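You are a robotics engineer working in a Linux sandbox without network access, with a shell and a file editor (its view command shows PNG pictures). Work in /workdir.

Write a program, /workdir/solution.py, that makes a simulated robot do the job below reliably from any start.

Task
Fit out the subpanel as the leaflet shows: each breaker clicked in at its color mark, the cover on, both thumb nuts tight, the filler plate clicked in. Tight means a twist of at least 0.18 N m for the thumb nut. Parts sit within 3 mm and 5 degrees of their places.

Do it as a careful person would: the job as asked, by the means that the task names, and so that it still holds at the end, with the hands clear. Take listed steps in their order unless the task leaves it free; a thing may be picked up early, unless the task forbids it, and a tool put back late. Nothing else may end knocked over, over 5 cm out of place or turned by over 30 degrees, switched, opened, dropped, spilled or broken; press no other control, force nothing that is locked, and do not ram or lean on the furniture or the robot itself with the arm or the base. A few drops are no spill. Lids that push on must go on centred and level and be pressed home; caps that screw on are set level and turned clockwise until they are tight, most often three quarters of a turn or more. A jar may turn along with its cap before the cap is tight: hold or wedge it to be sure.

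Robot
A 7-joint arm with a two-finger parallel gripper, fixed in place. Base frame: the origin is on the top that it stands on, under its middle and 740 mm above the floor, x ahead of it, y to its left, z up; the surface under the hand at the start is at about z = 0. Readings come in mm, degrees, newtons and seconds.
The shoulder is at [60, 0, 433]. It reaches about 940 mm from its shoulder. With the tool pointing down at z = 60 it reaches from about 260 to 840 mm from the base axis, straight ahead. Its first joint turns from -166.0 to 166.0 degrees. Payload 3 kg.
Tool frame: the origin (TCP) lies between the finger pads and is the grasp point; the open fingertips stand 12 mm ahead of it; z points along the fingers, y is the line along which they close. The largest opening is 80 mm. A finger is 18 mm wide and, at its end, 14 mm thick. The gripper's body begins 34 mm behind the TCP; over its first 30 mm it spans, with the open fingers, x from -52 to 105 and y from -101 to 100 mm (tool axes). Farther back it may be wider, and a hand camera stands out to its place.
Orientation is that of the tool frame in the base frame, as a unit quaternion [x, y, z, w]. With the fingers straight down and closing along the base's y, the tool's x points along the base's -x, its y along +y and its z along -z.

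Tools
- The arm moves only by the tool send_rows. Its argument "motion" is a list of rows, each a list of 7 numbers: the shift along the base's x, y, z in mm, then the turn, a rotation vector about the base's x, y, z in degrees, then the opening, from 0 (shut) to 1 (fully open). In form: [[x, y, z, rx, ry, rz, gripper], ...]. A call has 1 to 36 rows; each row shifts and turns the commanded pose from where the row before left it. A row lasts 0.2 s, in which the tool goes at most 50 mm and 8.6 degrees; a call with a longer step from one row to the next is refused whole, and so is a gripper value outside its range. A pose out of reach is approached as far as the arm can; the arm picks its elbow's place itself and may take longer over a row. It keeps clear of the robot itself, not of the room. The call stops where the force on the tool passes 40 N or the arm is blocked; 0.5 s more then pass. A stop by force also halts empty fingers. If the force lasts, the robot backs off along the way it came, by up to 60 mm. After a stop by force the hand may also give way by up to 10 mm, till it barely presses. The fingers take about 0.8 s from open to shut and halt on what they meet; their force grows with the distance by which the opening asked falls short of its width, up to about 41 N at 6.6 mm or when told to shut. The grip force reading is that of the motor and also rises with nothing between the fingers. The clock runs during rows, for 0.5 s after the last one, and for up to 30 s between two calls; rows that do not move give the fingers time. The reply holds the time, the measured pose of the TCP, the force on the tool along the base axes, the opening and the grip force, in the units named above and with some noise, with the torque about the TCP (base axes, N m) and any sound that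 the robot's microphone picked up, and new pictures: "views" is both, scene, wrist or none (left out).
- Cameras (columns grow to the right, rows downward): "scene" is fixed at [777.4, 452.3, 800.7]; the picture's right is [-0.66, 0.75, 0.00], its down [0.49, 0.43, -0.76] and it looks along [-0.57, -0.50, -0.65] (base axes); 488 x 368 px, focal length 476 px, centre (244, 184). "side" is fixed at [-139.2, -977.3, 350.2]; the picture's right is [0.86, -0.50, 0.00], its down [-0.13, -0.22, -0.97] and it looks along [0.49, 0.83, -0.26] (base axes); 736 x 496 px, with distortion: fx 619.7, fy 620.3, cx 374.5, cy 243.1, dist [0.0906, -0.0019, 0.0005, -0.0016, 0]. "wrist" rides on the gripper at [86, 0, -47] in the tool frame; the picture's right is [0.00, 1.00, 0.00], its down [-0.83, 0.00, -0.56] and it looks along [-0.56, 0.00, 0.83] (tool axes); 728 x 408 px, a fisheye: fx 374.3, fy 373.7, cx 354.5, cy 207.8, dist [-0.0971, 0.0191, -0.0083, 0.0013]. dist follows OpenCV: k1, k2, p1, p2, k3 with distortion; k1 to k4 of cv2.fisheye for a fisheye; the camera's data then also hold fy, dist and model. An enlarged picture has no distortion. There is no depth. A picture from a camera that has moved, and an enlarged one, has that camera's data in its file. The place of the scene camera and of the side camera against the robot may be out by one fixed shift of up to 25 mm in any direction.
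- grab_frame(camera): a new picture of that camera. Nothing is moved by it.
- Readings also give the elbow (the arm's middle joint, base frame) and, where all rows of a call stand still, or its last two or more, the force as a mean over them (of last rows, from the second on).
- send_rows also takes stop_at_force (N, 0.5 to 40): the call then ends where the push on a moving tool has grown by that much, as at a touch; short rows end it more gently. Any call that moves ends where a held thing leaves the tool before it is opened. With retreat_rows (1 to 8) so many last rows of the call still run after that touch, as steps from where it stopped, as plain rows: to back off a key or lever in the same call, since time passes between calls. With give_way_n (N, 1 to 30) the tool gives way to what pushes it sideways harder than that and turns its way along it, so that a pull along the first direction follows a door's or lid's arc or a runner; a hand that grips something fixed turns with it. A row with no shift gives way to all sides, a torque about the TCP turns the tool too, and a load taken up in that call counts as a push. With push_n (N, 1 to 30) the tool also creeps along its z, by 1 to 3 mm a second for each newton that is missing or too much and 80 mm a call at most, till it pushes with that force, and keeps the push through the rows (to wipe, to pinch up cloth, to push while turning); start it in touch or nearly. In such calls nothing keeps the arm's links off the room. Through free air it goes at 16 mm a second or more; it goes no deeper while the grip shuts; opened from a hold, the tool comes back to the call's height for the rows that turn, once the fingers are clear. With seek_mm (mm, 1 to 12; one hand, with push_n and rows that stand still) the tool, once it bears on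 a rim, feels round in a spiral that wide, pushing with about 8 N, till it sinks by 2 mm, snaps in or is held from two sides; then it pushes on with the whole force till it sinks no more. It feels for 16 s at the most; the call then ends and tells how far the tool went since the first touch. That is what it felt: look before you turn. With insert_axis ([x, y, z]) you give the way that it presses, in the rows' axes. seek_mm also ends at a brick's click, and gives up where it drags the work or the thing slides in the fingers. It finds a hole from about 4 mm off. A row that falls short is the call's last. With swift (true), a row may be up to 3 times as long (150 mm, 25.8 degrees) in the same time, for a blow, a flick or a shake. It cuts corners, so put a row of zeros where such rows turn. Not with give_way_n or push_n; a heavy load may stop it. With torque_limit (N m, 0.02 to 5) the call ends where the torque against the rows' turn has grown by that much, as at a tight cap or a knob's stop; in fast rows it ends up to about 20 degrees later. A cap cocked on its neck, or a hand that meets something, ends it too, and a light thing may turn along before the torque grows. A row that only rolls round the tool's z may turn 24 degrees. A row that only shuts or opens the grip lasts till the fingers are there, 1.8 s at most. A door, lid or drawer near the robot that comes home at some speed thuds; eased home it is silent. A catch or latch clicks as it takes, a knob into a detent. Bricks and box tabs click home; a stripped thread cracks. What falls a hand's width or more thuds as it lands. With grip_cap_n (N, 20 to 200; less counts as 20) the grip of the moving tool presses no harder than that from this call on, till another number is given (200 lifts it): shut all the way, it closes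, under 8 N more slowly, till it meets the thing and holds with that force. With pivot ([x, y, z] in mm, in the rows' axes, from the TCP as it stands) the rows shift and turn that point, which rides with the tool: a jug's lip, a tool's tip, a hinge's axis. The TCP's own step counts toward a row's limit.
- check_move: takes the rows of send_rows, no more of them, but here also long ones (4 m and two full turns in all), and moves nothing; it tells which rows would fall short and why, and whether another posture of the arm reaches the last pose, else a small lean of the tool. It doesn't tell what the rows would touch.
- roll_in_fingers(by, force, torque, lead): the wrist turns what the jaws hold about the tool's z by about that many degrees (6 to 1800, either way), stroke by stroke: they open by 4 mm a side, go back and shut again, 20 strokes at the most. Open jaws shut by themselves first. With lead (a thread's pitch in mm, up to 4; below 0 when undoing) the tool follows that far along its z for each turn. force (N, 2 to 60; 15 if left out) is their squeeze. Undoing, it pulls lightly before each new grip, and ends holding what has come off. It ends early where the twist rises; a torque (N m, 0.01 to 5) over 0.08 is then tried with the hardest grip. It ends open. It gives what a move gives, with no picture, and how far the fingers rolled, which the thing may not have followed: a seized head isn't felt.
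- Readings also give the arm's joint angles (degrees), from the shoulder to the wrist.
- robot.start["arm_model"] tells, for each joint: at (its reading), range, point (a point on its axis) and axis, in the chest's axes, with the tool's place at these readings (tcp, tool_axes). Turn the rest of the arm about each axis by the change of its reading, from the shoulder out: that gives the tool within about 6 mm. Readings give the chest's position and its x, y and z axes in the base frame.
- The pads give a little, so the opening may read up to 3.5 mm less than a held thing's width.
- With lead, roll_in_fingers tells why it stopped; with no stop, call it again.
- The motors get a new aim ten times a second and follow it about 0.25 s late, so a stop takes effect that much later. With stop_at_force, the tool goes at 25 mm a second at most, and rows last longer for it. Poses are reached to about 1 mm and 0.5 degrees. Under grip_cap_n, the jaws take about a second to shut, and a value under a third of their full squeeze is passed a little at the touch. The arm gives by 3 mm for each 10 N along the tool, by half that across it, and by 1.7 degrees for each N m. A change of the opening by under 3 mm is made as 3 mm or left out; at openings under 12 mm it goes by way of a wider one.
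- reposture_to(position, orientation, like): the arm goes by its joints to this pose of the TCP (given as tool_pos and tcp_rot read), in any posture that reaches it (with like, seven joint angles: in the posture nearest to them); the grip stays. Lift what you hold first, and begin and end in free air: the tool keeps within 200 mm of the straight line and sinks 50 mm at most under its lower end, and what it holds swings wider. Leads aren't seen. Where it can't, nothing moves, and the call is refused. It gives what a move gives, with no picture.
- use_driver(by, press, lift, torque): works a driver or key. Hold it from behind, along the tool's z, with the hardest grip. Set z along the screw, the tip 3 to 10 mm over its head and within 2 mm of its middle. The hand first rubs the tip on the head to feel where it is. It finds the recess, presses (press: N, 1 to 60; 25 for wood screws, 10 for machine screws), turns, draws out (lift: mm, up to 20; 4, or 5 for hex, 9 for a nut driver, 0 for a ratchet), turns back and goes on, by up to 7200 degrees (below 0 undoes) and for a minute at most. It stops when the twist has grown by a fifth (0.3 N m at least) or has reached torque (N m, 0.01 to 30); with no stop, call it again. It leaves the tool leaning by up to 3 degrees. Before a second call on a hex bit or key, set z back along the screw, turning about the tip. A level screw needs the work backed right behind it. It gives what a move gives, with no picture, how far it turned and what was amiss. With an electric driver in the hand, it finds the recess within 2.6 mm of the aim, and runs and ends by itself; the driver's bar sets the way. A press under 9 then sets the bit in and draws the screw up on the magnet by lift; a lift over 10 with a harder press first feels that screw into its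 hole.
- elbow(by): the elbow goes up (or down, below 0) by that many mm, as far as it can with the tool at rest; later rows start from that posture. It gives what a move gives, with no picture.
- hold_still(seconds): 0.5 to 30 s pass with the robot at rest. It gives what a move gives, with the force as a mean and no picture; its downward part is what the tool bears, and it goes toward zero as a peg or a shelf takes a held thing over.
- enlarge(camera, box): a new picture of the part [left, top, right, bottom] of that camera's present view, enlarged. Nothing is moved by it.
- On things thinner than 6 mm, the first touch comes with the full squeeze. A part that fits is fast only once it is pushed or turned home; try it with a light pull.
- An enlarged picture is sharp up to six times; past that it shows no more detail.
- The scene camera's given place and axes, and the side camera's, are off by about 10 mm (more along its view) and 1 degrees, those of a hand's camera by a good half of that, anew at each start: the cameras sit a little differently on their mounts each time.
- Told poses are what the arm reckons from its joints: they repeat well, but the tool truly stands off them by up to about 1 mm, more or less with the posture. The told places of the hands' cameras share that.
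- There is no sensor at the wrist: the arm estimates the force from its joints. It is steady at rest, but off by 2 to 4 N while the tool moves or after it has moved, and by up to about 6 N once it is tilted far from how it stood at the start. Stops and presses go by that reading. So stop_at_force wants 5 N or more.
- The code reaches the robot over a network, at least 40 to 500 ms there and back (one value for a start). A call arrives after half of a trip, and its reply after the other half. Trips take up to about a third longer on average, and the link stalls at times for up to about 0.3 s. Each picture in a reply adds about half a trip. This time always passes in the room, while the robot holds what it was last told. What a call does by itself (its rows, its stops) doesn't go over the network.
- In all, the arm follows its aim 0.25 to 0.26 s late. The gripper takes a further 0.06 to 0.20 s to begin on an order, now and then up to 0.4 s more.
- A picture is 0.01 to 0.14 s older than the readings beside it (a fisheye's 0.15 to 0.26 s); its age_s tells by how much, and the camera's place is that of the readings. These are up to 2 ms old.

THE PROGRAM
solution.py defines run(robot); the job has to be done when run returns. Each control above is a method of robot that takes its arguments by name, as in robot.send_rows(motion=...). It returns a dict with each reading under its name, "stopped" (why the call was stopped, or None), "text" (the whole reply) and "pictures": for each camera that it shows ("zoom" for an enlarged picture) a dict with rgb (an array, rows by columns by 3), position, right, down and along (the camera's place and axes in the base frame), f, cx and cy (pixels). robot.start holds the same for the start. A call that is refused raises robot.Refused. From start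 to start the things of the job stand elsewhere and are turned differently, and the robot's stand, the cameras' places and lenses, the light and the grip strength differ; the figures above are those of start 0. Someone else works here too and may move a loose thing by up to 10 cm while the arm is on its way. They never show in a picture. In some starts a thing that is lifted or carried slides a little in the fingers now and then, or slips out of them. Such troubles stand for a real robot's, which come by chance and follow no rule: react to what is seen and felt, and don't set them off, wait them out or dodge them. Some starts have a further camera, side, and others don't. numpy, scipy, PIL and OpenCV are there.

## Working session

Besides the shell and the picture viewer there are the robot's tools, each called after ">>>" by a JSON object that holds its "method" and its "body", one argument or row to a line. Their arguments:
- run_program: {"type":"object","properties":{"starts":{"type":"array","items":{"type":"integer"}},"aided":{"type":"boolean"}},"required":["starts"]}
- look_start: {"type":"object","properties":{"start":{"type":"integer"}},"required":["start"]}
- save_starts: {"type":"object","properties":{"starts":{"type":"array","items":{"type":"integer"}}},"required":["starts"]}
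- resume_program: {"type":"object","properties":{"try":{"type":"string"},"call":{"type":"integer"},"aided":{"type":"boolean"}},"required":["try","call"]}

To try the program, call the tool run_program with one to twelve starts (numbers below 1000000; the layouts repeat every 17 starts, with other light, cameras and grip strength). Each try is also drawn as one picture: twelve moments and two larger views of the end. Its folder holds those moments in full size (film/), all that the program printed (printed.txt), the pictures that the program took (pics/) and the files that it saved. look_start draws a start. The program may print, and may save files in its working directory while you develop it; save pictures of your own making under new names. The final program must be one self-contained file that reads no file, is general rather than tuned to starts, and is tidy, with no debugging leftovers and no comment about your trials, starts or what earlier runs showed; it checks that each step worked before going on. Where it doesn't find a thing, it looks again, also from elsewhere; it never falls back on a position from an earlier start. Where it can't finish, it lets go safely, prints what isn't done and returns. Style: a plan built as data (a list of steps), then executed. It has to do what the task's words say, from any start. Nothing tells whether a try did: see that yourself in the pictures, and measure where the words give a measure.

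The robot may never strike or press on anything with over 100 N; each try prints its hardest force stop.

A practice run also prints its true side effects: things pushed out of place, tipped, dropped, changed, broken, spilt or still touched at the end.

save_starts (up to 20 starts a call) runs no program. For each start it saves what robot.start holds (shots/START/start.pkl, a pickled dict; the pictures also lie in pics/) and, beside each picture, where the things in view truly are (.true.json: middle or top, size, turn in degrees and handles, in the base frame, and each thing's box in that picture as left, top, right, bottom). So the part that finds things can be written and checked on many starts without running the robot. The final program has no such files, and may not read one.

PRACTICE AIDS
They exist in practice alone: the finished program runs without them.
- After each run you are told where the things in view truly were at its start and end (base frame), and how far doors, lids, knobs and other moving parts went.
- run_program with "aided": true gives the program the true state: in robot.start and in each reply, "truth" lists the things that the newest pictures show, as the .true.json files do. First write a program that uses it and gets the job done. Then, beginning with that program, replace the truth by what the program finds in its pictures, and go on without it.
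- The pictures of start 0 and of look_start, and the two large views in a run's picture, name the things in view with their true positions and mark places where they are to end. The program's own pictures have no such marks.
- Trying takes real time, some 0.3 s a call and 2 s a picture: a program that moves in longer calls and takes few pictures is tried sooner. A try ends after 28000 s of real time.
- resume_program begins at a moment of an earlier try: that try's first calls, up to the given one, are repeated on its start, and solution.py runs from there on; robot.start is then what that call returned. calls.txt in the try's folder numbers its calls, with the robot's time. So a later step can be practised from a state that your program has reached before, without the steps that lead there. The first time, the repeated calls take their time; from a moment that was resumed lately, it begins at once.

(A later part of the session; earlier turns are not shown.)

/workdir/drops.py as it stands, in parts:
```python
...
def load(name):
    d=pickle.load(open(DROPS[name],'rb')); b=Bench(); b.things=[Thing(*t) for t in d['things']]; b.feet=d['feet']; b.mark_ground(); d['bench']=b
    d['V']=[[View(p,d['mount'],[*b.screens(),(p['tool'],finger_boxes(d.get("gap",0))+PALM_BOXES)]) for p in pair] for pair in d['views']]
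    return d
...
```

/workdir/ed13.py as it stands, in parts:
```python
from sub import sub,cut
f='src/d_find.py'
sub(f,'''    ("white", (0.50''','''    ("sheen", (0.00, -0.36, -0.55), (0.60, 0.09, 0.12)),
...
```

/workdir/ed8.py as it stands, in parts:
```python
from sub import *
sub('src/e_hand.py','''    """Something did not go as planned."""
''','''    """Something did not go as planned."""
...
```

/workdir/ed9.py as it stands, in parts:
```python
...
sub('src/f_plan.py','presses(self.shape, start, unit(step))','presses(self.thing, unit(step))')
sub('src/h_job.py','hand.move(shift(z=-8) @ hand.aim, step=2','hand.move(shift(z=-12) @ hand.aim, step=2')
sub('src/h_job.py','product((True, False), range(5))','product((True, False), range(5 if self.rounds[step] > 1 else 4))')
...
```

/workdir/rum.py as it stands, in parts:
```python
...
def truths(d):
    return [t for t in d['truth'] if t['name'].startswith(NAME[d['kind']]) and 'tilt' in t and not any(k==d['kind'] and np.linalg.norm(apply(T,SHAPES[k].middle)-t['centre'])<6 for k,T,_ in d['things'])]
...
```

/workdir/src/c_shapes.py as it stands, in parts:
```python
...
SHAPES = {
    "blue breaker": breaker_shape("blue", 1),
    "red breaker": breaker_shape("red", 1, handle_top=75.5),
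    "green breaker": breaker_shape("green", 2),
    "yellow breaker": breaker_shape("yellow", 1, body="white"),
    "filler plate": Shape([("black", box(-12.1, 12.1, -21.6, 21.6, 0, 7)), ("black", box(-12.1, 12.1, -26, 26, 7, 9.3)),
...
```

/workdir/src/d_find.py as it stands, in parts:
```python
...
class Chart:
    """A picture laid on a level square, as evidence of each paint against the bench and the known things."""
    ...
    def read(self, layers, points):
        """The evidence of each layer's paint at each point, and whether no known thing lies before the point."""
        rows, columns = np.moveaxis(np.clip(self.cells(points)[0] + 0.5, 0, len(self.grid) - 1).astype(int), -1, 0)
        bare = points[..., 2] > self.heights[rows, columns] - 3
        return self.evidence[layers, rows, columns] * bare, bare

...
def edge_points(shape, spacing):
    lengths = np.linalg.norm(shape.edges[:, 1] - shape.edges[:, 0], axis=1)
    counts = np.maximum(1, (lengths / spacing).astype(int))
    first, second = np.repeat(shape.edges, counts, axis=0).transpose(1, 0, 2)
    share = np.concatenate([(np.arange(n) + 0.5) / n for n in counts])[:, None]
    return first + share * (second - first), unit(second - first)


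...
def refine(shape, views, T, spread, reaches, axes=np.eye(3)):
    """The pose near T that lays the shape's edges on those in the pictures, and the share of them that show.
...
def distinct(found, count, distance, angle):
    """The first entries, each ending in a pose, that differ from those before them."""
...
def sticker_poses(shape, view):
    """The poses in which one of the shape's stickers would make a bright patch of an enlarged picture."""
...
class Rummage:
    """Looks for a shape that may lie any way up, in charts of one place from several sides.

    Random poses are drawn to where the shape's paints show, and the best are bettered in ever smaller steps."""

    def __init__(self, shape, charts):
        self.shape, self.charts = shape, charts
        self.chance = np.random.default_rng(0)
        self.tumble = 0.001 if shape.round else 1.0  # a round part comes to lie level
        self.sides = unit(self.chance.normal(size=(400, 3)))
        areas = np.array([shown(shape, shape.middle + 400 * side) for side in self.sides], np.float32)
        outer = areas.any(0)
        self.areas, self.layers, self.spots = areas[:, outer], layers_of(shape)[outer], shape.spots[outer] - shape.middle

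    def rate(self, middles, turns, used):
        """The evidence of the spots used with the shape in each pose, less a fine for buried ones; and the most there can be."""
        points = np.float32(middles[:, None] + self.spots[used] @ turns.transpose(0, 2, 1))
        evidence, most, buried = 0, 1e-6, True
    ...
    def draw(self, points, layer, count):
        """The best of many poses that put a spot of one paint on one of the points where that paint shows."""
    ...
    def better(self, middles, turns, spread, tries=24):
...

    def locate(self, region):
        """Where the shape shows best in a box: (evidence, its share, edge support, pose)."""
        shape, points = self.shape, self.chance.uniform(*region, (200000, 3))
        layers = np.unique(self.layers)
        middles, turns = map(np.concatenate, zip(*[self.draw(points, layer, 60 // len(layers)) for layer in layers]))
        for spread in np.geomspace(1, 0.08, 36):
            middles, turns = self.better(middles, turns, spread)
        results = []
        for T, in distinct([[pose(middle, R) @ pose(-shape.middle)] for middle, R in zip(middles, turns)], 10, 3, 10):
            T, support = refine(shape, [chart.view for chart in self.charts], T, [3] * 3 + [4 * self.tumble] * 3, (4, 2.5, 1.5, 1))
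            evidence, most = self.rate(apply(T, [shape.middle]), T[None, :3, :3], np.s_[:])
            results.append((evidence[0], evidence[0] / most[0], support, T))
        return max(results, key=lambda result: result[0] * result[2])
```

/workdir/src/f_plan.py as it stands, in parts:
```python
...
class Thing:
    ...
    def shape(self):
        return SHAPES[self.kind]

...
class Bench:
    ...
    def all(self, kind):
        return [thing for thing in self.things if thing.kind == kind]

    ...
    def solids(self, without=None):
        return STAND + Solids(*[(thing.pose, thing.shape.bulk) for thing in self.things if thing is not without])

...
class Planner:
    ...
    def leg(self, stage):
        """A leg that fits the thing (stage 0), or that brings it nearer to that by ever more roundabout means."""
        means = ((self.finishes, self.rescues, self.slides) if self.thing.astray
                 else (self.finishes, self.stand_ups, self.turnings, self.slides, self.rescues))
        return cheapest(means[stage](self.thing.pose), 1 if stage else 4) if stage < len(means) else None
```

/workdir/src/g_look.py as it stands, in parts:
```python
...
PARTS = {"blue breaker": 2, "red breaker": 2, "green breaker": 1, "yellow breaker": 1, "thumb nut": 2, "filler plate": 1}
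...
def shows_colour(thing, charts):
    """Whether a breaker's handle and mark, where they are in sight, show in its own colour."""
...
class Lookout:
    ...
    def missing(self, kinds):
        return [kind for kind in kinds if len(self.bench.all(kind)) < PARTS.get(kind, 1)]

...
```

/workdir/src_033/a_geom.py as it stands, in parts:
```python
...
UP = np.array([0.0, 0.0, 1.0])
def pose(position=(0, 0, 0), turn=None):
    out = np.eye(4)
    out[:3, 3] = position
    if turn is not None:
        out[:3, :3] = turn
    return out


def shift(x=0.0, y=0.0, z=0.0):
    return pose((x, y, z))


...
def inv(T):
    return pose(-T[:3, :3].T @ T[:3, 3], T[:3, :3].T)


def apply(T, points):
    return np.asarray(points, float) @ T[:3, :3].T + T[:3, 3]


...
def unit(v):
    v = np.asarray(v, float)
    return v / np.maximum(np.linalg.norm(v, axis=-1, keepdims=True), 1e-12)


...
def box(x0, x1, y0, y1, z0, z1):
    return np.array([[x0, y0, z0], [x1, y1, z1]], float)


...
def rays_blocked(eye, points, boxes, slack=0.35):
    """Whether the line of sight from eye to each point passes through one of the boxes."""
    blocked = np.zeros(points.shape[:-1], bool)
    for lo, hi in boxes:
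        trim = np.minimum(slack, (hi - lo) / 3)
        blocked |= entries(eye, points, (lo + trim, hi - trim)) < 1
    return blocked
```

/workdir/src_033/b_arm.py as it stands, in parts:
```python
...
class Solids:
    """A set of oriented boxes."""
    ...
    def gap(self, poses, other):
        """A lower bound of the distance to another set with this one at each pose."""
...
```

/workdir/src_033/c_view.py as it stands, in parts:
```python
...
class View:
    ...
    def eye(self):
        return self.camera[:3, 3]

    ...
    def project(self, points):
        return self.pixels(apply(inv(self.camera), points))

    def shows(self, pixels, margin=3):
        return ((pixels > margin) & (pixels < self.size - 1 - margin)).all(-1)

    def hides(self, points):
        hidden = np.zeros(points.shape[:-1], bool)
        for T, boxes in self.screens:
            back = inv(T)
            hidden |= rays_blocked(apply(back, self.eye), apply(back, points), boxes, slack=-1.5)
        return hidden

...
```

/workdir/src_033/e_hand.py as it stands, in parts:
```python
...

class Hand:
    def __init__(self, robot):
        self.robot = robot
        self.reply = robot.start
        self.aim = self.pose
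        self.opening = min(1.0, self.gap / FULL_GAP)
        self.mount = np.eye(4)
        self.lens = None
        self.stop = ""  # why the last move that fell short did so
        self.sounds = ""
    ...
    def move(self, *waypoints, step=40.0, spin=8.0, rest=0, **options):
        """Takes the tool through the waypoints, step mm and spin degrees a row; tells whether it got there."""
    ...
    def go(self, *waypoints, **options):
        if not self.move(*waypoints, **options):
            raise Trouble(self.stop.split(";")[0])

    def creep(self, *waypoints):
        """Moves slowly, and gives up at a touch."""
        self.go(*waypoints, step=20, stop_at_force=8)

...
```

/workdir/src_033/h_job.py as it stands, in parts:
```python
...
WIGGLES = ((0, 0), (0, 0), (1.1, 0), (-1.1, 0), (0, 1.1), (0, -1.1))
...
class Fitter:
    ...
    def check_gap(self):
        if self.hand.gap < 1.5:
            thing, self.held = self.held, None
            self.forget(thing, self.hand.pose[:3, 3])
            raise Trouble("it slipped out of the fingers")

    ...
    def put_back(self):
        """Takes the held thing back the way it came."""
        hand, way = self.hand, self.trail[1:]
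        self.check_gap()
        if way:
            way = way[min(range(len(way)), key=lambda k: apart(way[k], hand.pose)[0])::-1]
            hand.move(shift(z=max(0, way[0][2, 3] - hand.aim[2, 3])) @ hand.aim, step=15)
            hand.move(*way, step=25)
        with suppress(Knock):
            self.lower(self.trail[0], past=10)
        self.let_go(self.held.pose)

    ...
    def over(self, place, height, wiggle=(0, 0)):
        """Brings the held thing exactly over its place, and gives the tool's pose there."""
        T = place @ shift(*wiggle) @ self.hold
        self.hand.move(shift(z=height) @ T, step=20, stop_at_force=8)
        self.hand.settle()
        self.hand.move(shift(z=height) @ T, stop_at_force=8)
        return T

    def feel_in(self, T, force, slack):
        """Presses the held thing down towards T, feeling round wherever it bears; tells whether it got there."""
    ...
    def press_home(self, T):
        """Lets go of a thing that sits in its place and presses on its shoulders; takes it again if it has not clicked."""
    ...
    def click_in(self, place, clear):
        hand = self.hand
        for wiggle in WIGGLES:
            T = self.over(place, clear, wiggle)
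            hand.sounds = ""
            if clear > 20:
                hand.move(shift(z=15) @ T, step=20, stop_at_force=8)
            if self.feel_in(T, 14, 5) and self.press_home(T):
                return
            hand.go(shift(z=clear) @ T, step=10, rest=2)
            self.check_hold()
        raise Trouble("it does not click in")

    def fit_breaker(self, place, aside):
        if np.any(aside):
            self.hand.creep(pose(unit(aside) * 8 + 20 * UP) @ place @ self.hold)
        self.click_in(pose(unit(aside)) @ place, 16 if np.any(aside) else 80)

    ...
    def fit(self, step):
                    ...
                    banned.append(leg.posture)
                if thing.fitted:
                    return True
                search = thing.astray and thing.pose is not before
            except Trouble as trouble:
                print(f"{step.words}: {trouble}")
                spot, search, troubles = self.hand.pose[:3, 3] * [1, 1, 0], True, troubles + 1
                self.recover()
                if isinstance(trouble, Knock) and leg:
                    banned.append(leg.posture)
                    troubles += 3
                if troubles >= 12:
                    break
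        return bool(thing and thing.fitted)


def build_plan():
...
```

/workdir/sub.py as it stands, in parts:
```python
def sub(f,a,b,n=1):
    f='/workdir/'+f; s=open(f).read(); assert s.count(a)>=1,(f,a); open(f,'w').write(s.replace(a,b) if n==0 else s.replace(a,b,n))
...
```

```bash
cd /workdir; export OMP_NUM_THREADS=1 OPENBLAS_NUM_THREADS=1; cat sub.py; cp -r src /tmp/src_before; PYTHONPATH=. python3 - <<'E'
from sub import *
s=open('src/d_find.py').read()
i=s.index('    def locate(self, region):')
s=s[:i]+'''    def by_paints(self, region):
        points, layers = self.chance.uniform(*region, (200000, 3)), np.unique(self.layers)
        middles, turns = map(np.concatenate, zip(*[self.draw(points, layer, 60 // len(layers)) for layer in layers]))
        for spread in np.geomspace(1, 0.08, 36):
            middles, turns = self.better(middles, turns, spread)
        return distinct([[pose(middle, R) @ pose(-self.shape.middle)] for middle, R in zip(middles, turns)], 10, 3, 10)

    def by_stickers(self, region):
        poses = [T for chart in self.charts if self.shape.stickers for T in sticker_poses(self.shape, chart.view)]
        poses = np.array([T for T in poses if (np.abs(apply(T, self.shape.middle) - region.mean(0)) < np.ptp(region, axis=0) / 2).all()])
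        if not len(poses):
            return []
        poses = poses[self.body.gap(poses, self.solids) > -12]
        evidence = self.rate(poses[:, :3, :3] @ self.shape.middle + poses[:, :3, 3], poses[:, :3, :3], np.s_[:])[0]
        return distinct(poses[np.argsort(-evidence), None], 20, 5, 10)

    def in_sight(self, T, view):
        """The share of the edges that face the view and that nothing hides."""
        points = edge_points(self.shape, 4)[0]
        world = apply(T, points[~rays_blocked(apply(inv(T), view.eye), points, self.shape.boxes)])
        return (view.shows(view.project(world), 8) & ~view.hides(world)).mean()

    def weigh(self, T):
        """Lays a guess on the pictures' edges: (how well edges, paints and room agree; the share of the paints; pose)."""
        views = [chart.view for chart in self.charts]
        T, support = refine(self.shape, views, T, [4] * 3 + [4 * self.tumble] * 3, (5, 2.5, 1.5, 1))
        evidence, most = self.rate(apply(T, [self.shape.middle]), T[None, :3, :3], np.s_[:])
        share, sight = evidence[0] / most[0], np.mean([self.in_sight(T, view) for view in views])
        return (support - 0.15) * sight + 0.3 * share + 0.01 * min(0, self.body.gap(T[None], self.solids)[0] + 3), share, T

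    def locate(self, region):
        """The best guess in a box, as weighed."""
        return max((self.weigh(T) for T, in self.by_paints(region) + self.by_stickers(region)), key=lambda result: result[0])
'''
s=s.replace('''    Random poses are drawn to where the shape's paints show, and the best are bettered in ever smaller steps."""

    def __init__(self, shape, charts):
        self.shape, self.charts = shape, charts
''','''    Random poses are drawn to where the shape's paints show, and the best are bettered in ever smaller steps.
    Further guesses come from its stickers, which stand out even where the rest is black on black."""

    def __init__(self, shape, charts, solids):
        self.shape, self.charts, self.solids = shape, charts, solids
        self.body = Solids((np.eye(4), shape.boxes))
''')
open('src/d_find.py','w').write(s)
E
cat > q5.py <<'E'
exec(open('rum.py').read().split("if __name__")[0])
out={}
for n in sys.argv[2:]:
    t0=time.process_time(); d=load(n); sh=SHAPES[d['kind']]
    h=d['half']; C=[Chart(p[0],d['point'],h+40,h/90,d['point'][2],d['bench'].things) for p in d['V']]; R=Rummage(sh,C,d['bench'].solids())
    reg=d['point']*[1,1,0]+box(-h,h,-h,h,0,150); res=[]
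    for src,cand in (('p',R.by_paints(reg)),('s',R.by_stickers(reg))):
      for k,(T,) in enumerate(cand):
        score,share,T=R.weigh(T); views=[c.view for c in C]
        sup=refine(sh,views,T,[.01]*6,[1.0])[1]; e,m=R.rate(apply(T,[sh.middle]),T[None,:3,:3],np.s_[:])
        t=min(truths(d),key=lambda t:np.linalg.norm(apply(T,sh.middle)-t['centre']),default=None)
        err=(np.linalg.norm(apply(T,sh.middle)-t['centre']),abs(np.degrees(np.arccos(T[2,2]))-t['tilt'])) if t else (999,99)
        res.append(dict(src=src,k=k,T=T,score=score,sup=sup,ev=e[0],share=share,err=err,vis=np.mean([R.in_sight(T,v) for v in views]),gap=R.body.gap(T[None],R.solids)[0],col=shows_colour(Thing(d['kind'],T),C)))
    there=[t['centre'] for t in truths(d) if (np.abs(np.array(t['centre'])-d['point'])[:2]<h).all()]
    out[n]=dict(kind=d['kind'],half=h,res=res,there=len(there),t=time.process_time()-t0)
    pickle.dump(out,open(sys.argv[1],'wb'))
E
cat dev.py | head -20
all=($(cat cases.txt rest.txt)); a=(); b=(); k=0; for n in $(cat cases.txt) $(cat rest.txt); do if ((k%2)); then b+=($n); else a+=($n); fi; k=$((k+1)); done
(time python3 q5.py /tmp/ra.pkl ${a[@]}) > /tmp/ra.txt 2>&1 & python3 q5.py /tmp/rb.pkl ${b[@]} > /tmp/rb.txt 2>&1; wait; cat /tmp/ra.txt /tmp/rb.txt | tail -20
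```

```text
def sub(f,a,b,n=1):
    f='/workdir/'+f; s=open(f).read(); assert s.count(a)>=1,(f,a); open(f,'w').write(s.replace(a,b) if n==0 else s.replace(a,b,n))
def cut(f,a,z,b):
    """replace from a up to (not including) z"""
    f='/workdir/'+f; s=open(f).read(); i=s.index(a); j=s.index(z,i+1) if z else len(s); open(f,'w').write(s[:i]+b+s[j:])
import sys,glob,pickle,time,json
for f in ('a_geom','b_arm','c_view','c_shapes','d_find','e_hand','f_plan','g_look','h_job'): exec(open(f'src/{f}.py').read())
from mont import mont
np.set_printoptions(suppress=True,precision=2,linewidth=170)
KIND={'fif':'blue breaker','twe':'red breaker','dou':'green breaker','gro':'yellow breaker','fil':'filler plate','thu':'thumb nut'}
def draw(view,items,w=None):
    im=(255*(view.rgb[:,:,::-1]/255.)**.75).astype(np.uint8).copy()
    for shape,T in items:
        P,_=edge_points(shape,2.); ok=~rays_blocked(apply(inv(T),view.eye),P,shape.boxes)
        for u in view.project(apply(T,P[ok])): cv2.circle(im,(int(round(u[0]*8)),int(round(u[1]*8))),8,(0,255,0),-1,cv2.LINE_AA,3)
    return im if w is None else cv2.resize(im,(w,w*im.shape[0]//im.shape[1]),interpolation=cv2.INTER_AREA)
def runpic(run,k,mount=np.eye(4),screens=()):
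    fs=sorted((f for f in glob.glob(f'runs/{run}/pics/*.png') if '/000_' not in f),key=lambda f:int(f.split('/')[-1].split('_')[0]))
    f=fs[k-1]; p=json.load(open(f[:-3]+'json')); p['rgb']=cv2.imread(f)[:,:,::-1].copy()
    return View(p,mount,screens)
def state(run,n=None):
    fs=sorted(glob.glob(f'runs/{run}/state_*.pkl'),key=lambda s:int(s.split('_')[-1][:-4]))
    return pickle.load(open(fs[0] if n is None else f'runs/{run}/state_{n}.pkl','rb'))
Still running in the background as job /tmp/bash_jobs.1000/70dc7ee2f402 (pid 4758).
```

```bash
cd /workdir; cat /tmp/bash_jobs.1000/70dc7ee2f402/rc 2>/dev/null; tail -5 /tmp/ra.txt /tmp/rb.txt; pgrep -af q5.py | cut -c1-80; python3 -c "
import pickle
for f in 'ab': print(len(pickle.load(open(f'/tmp/r{f}.pkl','rb'))))"
```

```text
49
49tail: option used in invalid context -- 5
```

```bash
cd /workdir; cat lg.sh; grep -n -m1 "green breaker at slot" runs/033_start6005/log.txt; awk '/LEG the green/{f=1} f' runs/033_start6005/log.txt | cut -c1-200 | head -120
```

```text
#!/bin/bash
# compact log view
grep -v -e 'check_move' -e 'took gap' -e ' align ' -e 'identify.*None' -e '] hold ' -e 'confirm True' runs/$1/log.txt | sed 's/; the commanded pose.*//; s/ (the readings are from after the stop)//; s/the tool went since the first touch/went/; s/stopped in row [0-9]*: //; s/the force on the tool //; s/array//g; s/it sank and bears again, or is held from two sides/sank/; s/send_rows //' | cut -c1-${2:-150}
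50:[127 t248 p27] LEG the green breaker at slot 3 stage cost 46 tilt 43 w 42 [444. -59.  25.] -> [400. -75.   0.] [  9.  36. -39. 129.  59.  72.   8.] 1.3s
[127 t248 p27] LEG the green breaker at slot 3 stage cost 46 tilt 43 w 42 [444. -59.  25.] -> [400. -75.   0.] [  9.  36. -39. 129.  59.  72.   8.] 1.3s
[133 t260 p28] confirm True green breaker [0.67 0.41] moved [1.7 0.1] [442.36 -59.11  24.93] 
      #134 check_move ['every row is in reach']
[139 t270 p28] took gap 41.8 off [-0.49 -0.15  0.12 -0.23 -0.06  0.26]
[143 t280 p29] hold 0.44 tool-frame shift [ 0.49  0.19 -0.89] turn [ 0.3 -0.5 -0.5]
[146 t287 p29] lower 0.33 off [-0.5 -1.4] [-0.5 -2.4  0.6]
[149 t290 p29] LEG the green breaker at slot 3 final cost 50 tilt 0 w 42 [400. -75.  37.] -> [280. 176.  40.] [-32.  30.  27. 134. 144. -23. -64.] 0.3s
[153 t296 p30] confirm True green breaker [0.34 0.32] moved [2.  0.5] [400.35 -76.94  36.98] 
      #154 check_move ['every row is in reach']
[159 t304 p30] took gap 41.7 off [-0.29  0.23 -0.52  0.05 -0.01  0.38]
[162 t310 p31] hold 0.23 tool-frame shift [-2.49  0.65  2.3 ] turn [0.3 6.2 0.4]
the green breaker at slot 3: it has slid in the fingers
[162 t310 p31] RECOVER
      #164 send_rows ['stopped in row 5: the held thing left the tool; the commanded pose is now the measured one']
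[175 t339 p33] identify [ 470. -168.] None
[176 t339 p34] identify [ 477. -168.] None
[177 t339 p35] identify [ 218. -161.] None
[181 t352 p37] identify [733. -81.] None
[182 t352 p38] identify [ 467. -434.] None
[183 t352 p39] identify [ 219. -161.] None
[184 t352 p40] identify [ 733. -123.] None
[185 t352 p41] identify [ 604. -207.] None
[189 t368 p43] identify [ 470. -430.] None
[199 t384 p46] rummage [397. -79.] 180 3 [688.24   0.04   0.33] [263.  105.9  78.8] [-0.01  0.96 -0.29] 
[208 t407 p49] rummage [310. 150.] 180 3 [484.64   0.04   0.13] [236.1  43.   42.5] [ 0.18  0.95 -0.25] 
[213 t423 p51] identify [ 470. -167.] None
[214 t423 p52] identify [ 477. -167.] None
[215 t423 p53] identify [ 218. -157.] None
[219 t436 p55] identify [733. -81.] None
[220 t436 p56] identify [ 467. -434.] None
[221 t436 p57] identify [ 219. -161.] None
[222 t436 p58] identify [ 604. -207.] None
[226 t450 p60] identify [ 470. -430.] None
[230 t457 p62] identify [742. -73.] None
[231 t457 p63] identify [ 500. -168.] None
[232 t457 p64] identify [ 605. -203.] None
[236 t470 p66] identify [ 575. -469.] None
[237 t470 p67] identify [795.  35.] None
[238 t470 p68] identify [785.  56.] None
[239 t470 p69] identify [802.  14.] None
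[240 t470 p70] identify [ 774. -143.] None
[241 t470 p71] identify [823. -52.] None
[242 t470 p72] identify [746.  42.] None
[243 t470 p73] identify [ 816. -157.] None
[244 t470 p74] identify [ 582. -458.] None
[248 t496 p76] identify [790. -35.] None
[252 t504 p78] identify [ 765. -128.] None
[253 t504 p79] identify [ 741. -135.] None
[254 t504 p80] identify [ 751. -166.] None
[258 t516 p82] identify [182. -37.] None
[262 t524 p84] identify [ 811. -143.] None
[263 t524 p85] identify [ 793. -178.] None
[264 t524 p86] identify [ 762. -192.] None
[265 t524 p87] identify [ 769. -209.] None
[266 t524 p88] identify [ 730. -209.] None
[270 t542 p90] identify [887.  30.] None
[271 t542 p91] identify [887.  30.] None
[272 t542 p92] identify [138. 159.] None
[273 t542 p93] identify [226. -30.] None
[277 t556 p95] identify [772. 199.] None
[278 t556 p96] identify [782. 112.] None
[279 t556 p97] identify [782. 287.] None
[280 t556 p98] identify [751. 280.] None
[281 t556 p99] identify [772. 150.] None
[282 t556 p100] identify [775. 339.] None
[283 t556 p101] identify [765. -39.] None
[284 t556 p102] identify [859. 136.] None
[285 t556 p103] identify [859. 133.] None
[289 t582 p105] identify [ 390. -499.] None
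[293 t591 p107] identify [-98. 229.] None
[294 t591 p108] identify [178. -34.] None
[295 t591 p109] identify [-32. 313.] None
[299 t605 p111] identify [ 594. -492.] None
[300 t605 p112] identify [ 738. -104.] None
[301 t605 p113] identify [ 878. -125.] None
[302 t605 p114] identify [ 920. -170.] None
[303 t605 p115] identify [ 969. -174.] None
[304 t605 p116] identify [ 871. -174.] None
[305 t605 p117] identify [787. -83.] None
[306 t605 p118] identify [ 612. -471.] None
[310 t630 p120] identify [750. -35.] None
[311 t630 p121] identify [743. 343.] None
[312 t630 p122] identify [778. 301.] None
[313 t630 p123] identify [785. 228.] None
[314 t630 p124] identify [743.  21.] None
[315 t630 p125] identify [859.  70.] None
[316 t630 p126] identify [778. 417.] None
[317 t630 p127] identify [859.  74.] None
[318 t630 p128] identify [768. 389.] None
[319 t630 p129] identify [740. 277.] None
[320 t630 p130] identify [771. 140.] None
[321 t630 p131] identify [775. 105.] None
[322 t630 p132] identify [775.  74.] None
[323 t630 p133] identify [887. 266.] None
[324 t630 p134] identify [743. 501.] None
[325 t630 p135] identify [894. 196.] None
[329 t676 p137] identify [ 417. -594.] None
[333 t685 p139] identify [830. 429.] None
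[334 t685 p140] identify [739. 517.] None
[335 t685 p141] identify [743. 436.] None
[336 t685 p142] identify [830. 370.] None
[337 t685 p143] identify [739. 447.] None
[338 t685 p144] identify [-101.  282.] None
[339 t685 p145] identify [137. 223.] None
[340 t685 p146] identify [158. 149.] None
[341 t685 p147] identify [746. 359.] None
[342 t685 p148] identify [-31. 314.] None
[343 t685 p149] identify [795. 464.] None
[347 t716 p151] identify [ 321. -503.] None
[351 t725 p153] identify [-104.  227.] None
[355 t733 p155] identify [ 519. -573.] None
[356 t733 p156] identify [ 736. -241.] None
[357 t733 p157] identify [ 844. -241.] None
[358 t733 p158] identify [ 162. -839.] None
[359 t733 p159] identify [ 802. -206.] None
[360 t733 p160] identify [ 827. -181.] None
[361 t733 p161] identify [ 802. -244.] None
[362 t733 p162] identify [ 767. -223.] None
[363 t733 p163] identify [ 512. -587.] None
[367 t762 p165] identify [750. 593.] None
```

```bash
cd /workdir; bash lg.sh 033_start6005 170 | grep -v identify | awk '/LEG the green/{f=1} f' | sed -n 14,110p
```

```text
[467 t995 p231] LEG the red breaker at slot 5 stage cost 46 tilt 13 w 42 [ 350. -125.   12.] -> [ 350. -125.    0.] [  34.   19.  -51.  163.  101.   24. -144.] 1.1s
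[483 t1026 p233] lower -0.37 off [-0.8  -0.28] [ 0.1 -1.5  1. ]
[486 t1029 p233] LEG the red breaker at slot 5 final cost 50 tilt 0 w 42 [ 350. -125.   38.] -> [280. 138.  40.] [-41.  26.  26. 141. 143. -19. -72.] 0.2s
      #505 ['went: [-0.9, -3.3, -2.4]']
      #506 ['went: [1.1, -1.4, 0.2]']
[506 t1090 p235] feel False off [ 4.15  0.36 59.  ]
      #513 ['went: [-0.7, -0.5, -0.2]']
[513 t1114 p236] feel False off [-0.35 -0.84 60.4 ]
      #520 ['went: [1.1, -1.0, 0.0]']
[520 t1138 p237] feel False off [ 1.75  1.26 60.2 ]
      #527 ['went: [-3.9, 1.6, -0.4]']
[527 t1162 p238] feel False off [-1.44 -3.65 59.7 ]
      #534 ['went: [2.4, 2.0, -0.3]']
[534 t1187 p239] feel False off [-1.75  2.56 59.  ]
      #541 ['went: [1.8, 0.3, -0.3]']
[541 t1211 p240] feel False off [-0.05  1.96 59.6 ]
the red breaker at slot 5: it does not click in
[543 t1213 p241] RECOVER
[547 t1226 p241] lower 0.07 off [0.17 0.46] [0.4 0.5 0.3]
[550 t1230 p241] LEG the red breaker at slot 5 final cost 50 tilt 0 w 42 [ 350. -126.   38.] -> [280. 138.  40.] [  -9.   26.  -22.  139. -149.  -19.   32.] 0.2s
      #569 ['went: [-0.5, 0.5, -0.6]']
[569 t1278 p243] feel False off [-0.25 -0.44 60.5 ]
      #576 ['went: [-0.1, 0.2, 0.1]']
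[576 t1302 p244] feel False off [-0.65  0.76 60.2 ]
      #583 ['went: [0.9, 0.8, -0.4]']
[583 t1326 p245] feel False off [-1.45  1.16 59.5 ]
      #590 ['went: [-2.7, -2.9, 0.5]', 'passed its limit at 40 N
the red breaker at slot 5: it met something hard
[590 t1342 p246] RECOVER
[594 t1354 p246] lower 0.58 off [ 0.82 -1.28] [-0.4 -0.2  0.7]
[607 t1372 p249] rummage [ 349. -125.] 180 3 [9534.15    0.65    0.37] [ 350.  -126.    36.9] [-0.  0.  1.] 
[616 t1394 p252] rummage [ 350. -126.] 88 3 [9954.86    0.68    0.52] [ 350.  -125.7   37.9] [-0.  0.  1.] 
[616 t1394 p252] seek red breaker ['red breaker'] -> [] [(([ 350., -126.,   38.]), False)]
[616 t1394 p252] LEG the red breaker at slot 5 final cost 50 tilt 0 w 42 [ 350. -126.   38.] -> [280. 138.  40.] [-41.  26.  26. 140. 144. -19. -72.] 0.2s
      #634 ['went: [1.5, 2.9, -1.0]']
[634 t1447 p254] feel False off [-3.05  2.25 60.2 ]
      #641 ['went: [0.6, 1.5, -0.1]']
[641 t1471 p255] feel False off [-2.25  0.75 60.2 ]
      #648 ['went: [0.0, -2.2, 0.3]']
[648 t1495 p256] feel False off [ 1.95  0.66 60.2 ]
      #655 ['went: [-2.1, 3.1, -0.5]']
[655 t1519 p257] feel False off [-3.75 -2.15 59.6 ]
      #662 ['went: [0.2, -0.9, -0.6]']
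[662 t1544 p258] feel False off [ 0.59  0.47 61.14]
      #669 ['went: [3.7, 1.6, -0.3]']
[669 t1568 p259] feel False off [-2.01  3.87 60.74]
the red breaker at slot 5: it does not click in
[671 t1570 p260] RECOVER
[675 t1582 p260] lower 5.09 off [-0.35 -1.06] [ 1.6  1.8 -1. ]
[678 t1586 p260] LEG the red breaker at slot 5 final cost 50 tilt 0 w 42 [ 350. -126.   38.] -> [280. 138.  40.] [-41.  26.  25. 140. 144. -19. -72.] 0.3s
      #696 ['went: [1.3, 1.6, -0.8]']
[696 t1625 p262] feel False off [-2.25  1.85 61.  ]
      #703 ['went: [1.7, 0.4, -0.6]']
[703 t1649 p263] feel False off [-1.55  2.46 60.5 ]
      #710 ['went: [-0.8, -0.4, -0.6]']
[710 t1673 p264] feel False off [ 0.75 -0.84 60.2 ]
      #717 ['went: [1.0, 4.0, -0.9]']
[717 t1696 p265] feel False off [-4.45  1.15 59.6 ]
      #724 ['went: [-0.1, 4.1, 0.0]']
[724 t1721 p266] feel False off [-3.95  0.05 59.6 ]
      #731 ['went: [-3.6, -1.7, 0.3]', 'passed its limit at 40 N
the red breaker at slot 5: it met something hard
[731 t1739 p267] RECOVER
[735 t1752 p267] lower 0.86 off [-0.07 -1.14] [1.  0.5 1.5]
[738 t1755 p267] LEG the red breaker at slot 5 final cost 50 tilt 0 w 42 [ 350. -129.   38.] -> [280. 138.  40.] [ -10.   26.  -20.  139. -152.  -18. -144.] 0.3s
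      #751 ['the held thing left the tool
the red breaker at slot 5: the held thing left the tool
[752 t1778 p268] RECOVER
[758 t1786 p270] seek red breaker ['red breaker'] -> [] [(([ 338., -206.,   12.]), False)]
[758 t1786 p270] LEG the red breaker at slot 5 stage cost 34 tilt 22 w 42 [ 338. -206.   12.] -> [ 350. -125.    0.] [ -96.   28.   44.  146.  -13.   34. -136.] 1.7s
[775 t1826 p272] lower -0.44 off [1.4  0.16] [-1.9 -1.5  0. ]
[778 t1830 p272] LEG the red breaker at slot 5 final cost 66 tilt 0 w 42 [ 350. -125.   38.] -> [280. 138.  40.] [ -13.   26.  -15.  138. -158.  -18.   72.] 0.3s
      #797 ['went: [-0.5, -0.3, -1.0]']
[797 t1878 p274] feel False off [ 0.15 -0.54 60.3 ]
      #804 ['went: [-1.3, 4.3, -0.3]']
[804 t1902 p275] feel False off [-4.75 -0.05 60.3 ]
      #811 ['went: [-0.4, 0.8, -0.2]']
[811 t1926 p276] feel False off [-0.95  0.26 60.2 ]
      #818 ['went: [0.3, 3.2, -0.8]']
[818 t1950 p277] feel False off [-3.15  1.05 59.2 ]
      #825 ['went: [-0.6, -1.1, 0.2]']
[825 t1974 p278] feel False off [ 0.95 -0.44 59.6 ]
      #832 ['went: [-0.8, 0.8, 0.0]']
[832 t1998 p279] feel False off [-1.25 -1.04 59.5 ]
the red breaker at slot 5: it does not click in
[834 t1999 p280] RECOVER
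      #836 ['heard: thud', 'the held thing left the tool
[842 t2022 p280] STEP the red breaker at slot 5 False real 7466
[842 t2022 p280] LEG the blue breaker at slot 6 slide cost 12 tilt 38 w 0 [201. -81.  12.] -> [ 313. -116.   12.] [ -46.   12.   15.  163.   -5.   44. -176.] 1.5s
[855 t2048 p281] LEG the blue breaker at slot 6 stage cost 27 tilt 0 w 42 [ 276. -108.   12.] -> [ 387. -125.   12.] [ -26.   16.  -13.  158. -150.   -7.  -56.] 2.2s
[872 t2083 p283] lower -0.0 off [ 0.5 -0.3] [ 1.3 -0.1  1.1]
[875 t2088 p283] LEG the blue breaker at slot 6 stage cost 40 tilt 13 w 42 [ 350. -125.   12.] -> [ 350. -125.    0.] [ -99.   25.   45.  160. -130.    9.   72.] 1.4s
[890 t2118 p285] lower -0.57 off [-1.19 -0.09] [ 0.1 -1.2  0.9]
[893 t2122 p285] LEG the blue breaker at slot 6 final cost 59 tilt 0 w 42 [ 350. -125.   37.] -> [280. 112.  40.] [ -48.   28.   35.  143.  132.  -21. -120.] 0.2s
      #911 ['went: [-0.8, -1.3, 0.2]']
[911 t2168 p287] feel False off [ 1.65 -0.31 61.3 ]
      #918 ['went: [-4.0, 2.3, -0.2]']
```

```bash
cd /workdir; for r in runs/03[03]_start*; do grep -h "feel False" $r/log.txt 2>/dev/null | sed "s|^|$(basename $r) |"; done | grep -v 6005 | cut -c1-120 | head -60
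```

```text
(no output)
```

```bash
cd /workdir; PYTHONPATH=. python3 - <<'E'
from sub import *
sub('src/e_hand.py','''class Hand:
''','''class Blocked(Trouble):
    """Something lies where the held thing is to go."""


class Hand:
''')
sub('src/h_job.py','''            hand.move(shift(z=max(0, way[0][2, 3] - hand.aim[2, 3])) @ hand.aim, step=15)
            hand.move(*way, step=25)
''','''            hand.move(shift(z=max(0, way[0][2, 3] - hand.aim[2, 3])) @ hand.aim, step=15)
            self.check_gap()
            hand.move(*way, step=25)
            self.check_gap()
''')
sub('src/h_job.py','''        for wiggle in WIGGLES:
            T = self.over(place, clear, wiggle)
            hand.sounds = ""
''','''        for earlier, wiggle in enumerate(WIGGLES):
            T = self.over(place, clear, wiggle)
            hand.sounds = ""
''')
sub('src/h_job.py','''            if self.feel_in(T, 14, 5) and self.press_home(T):
                return
''','''            if self.feel_in(T, 14, 5) and self.press_home(T):
                return
            if hand.pose[2, 3] - T[2, 3] > 25 and (earlier >= 2 or self.lookout.missing(PARTS)):
                raise Blocked("it bears on something high over its place")
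''')
sub('src/h_job.py','''        if np.any(aside):
            self.hand.creep(pose(unit(aside) * 8 + 20 * UP) @ place @ self.hold)
''','''        if np.any(aside) and not self.hand.move(pose(unit(aside) * 8 + 20 * UP) @ place @ self.hold, step=20, stop_at_force=8):
            raise Blocked("it touched something on the way to its place")
''')
sub('src/h_job.py','''                if isinstance(trouble, Knock) and leg:
                    banned.append(leg.posture)
                    troubles += 3
                if troubles >= 12:
                    break
''','''                if isinstance(trouble, Knock) and leg:
                    banned.append(leg.posture)
                lost = self.lookout.missing(set(PARTS) - {step.kind}) if isinstance(trouble, Blocked) else []
                self.last_seen.update(dict.fromkeys(lost, spot))
                troubles += 3 * isinstance(trouble, (Knock, Blocked))
                if lost or troubles >= 12:
                    break
''')
E
python3 -c "
import pickle
for f in 'ab': print(len(pickle.load(open(f'/tmp/r{f}.pkl','rb'))))"
```

```text
54
54
```

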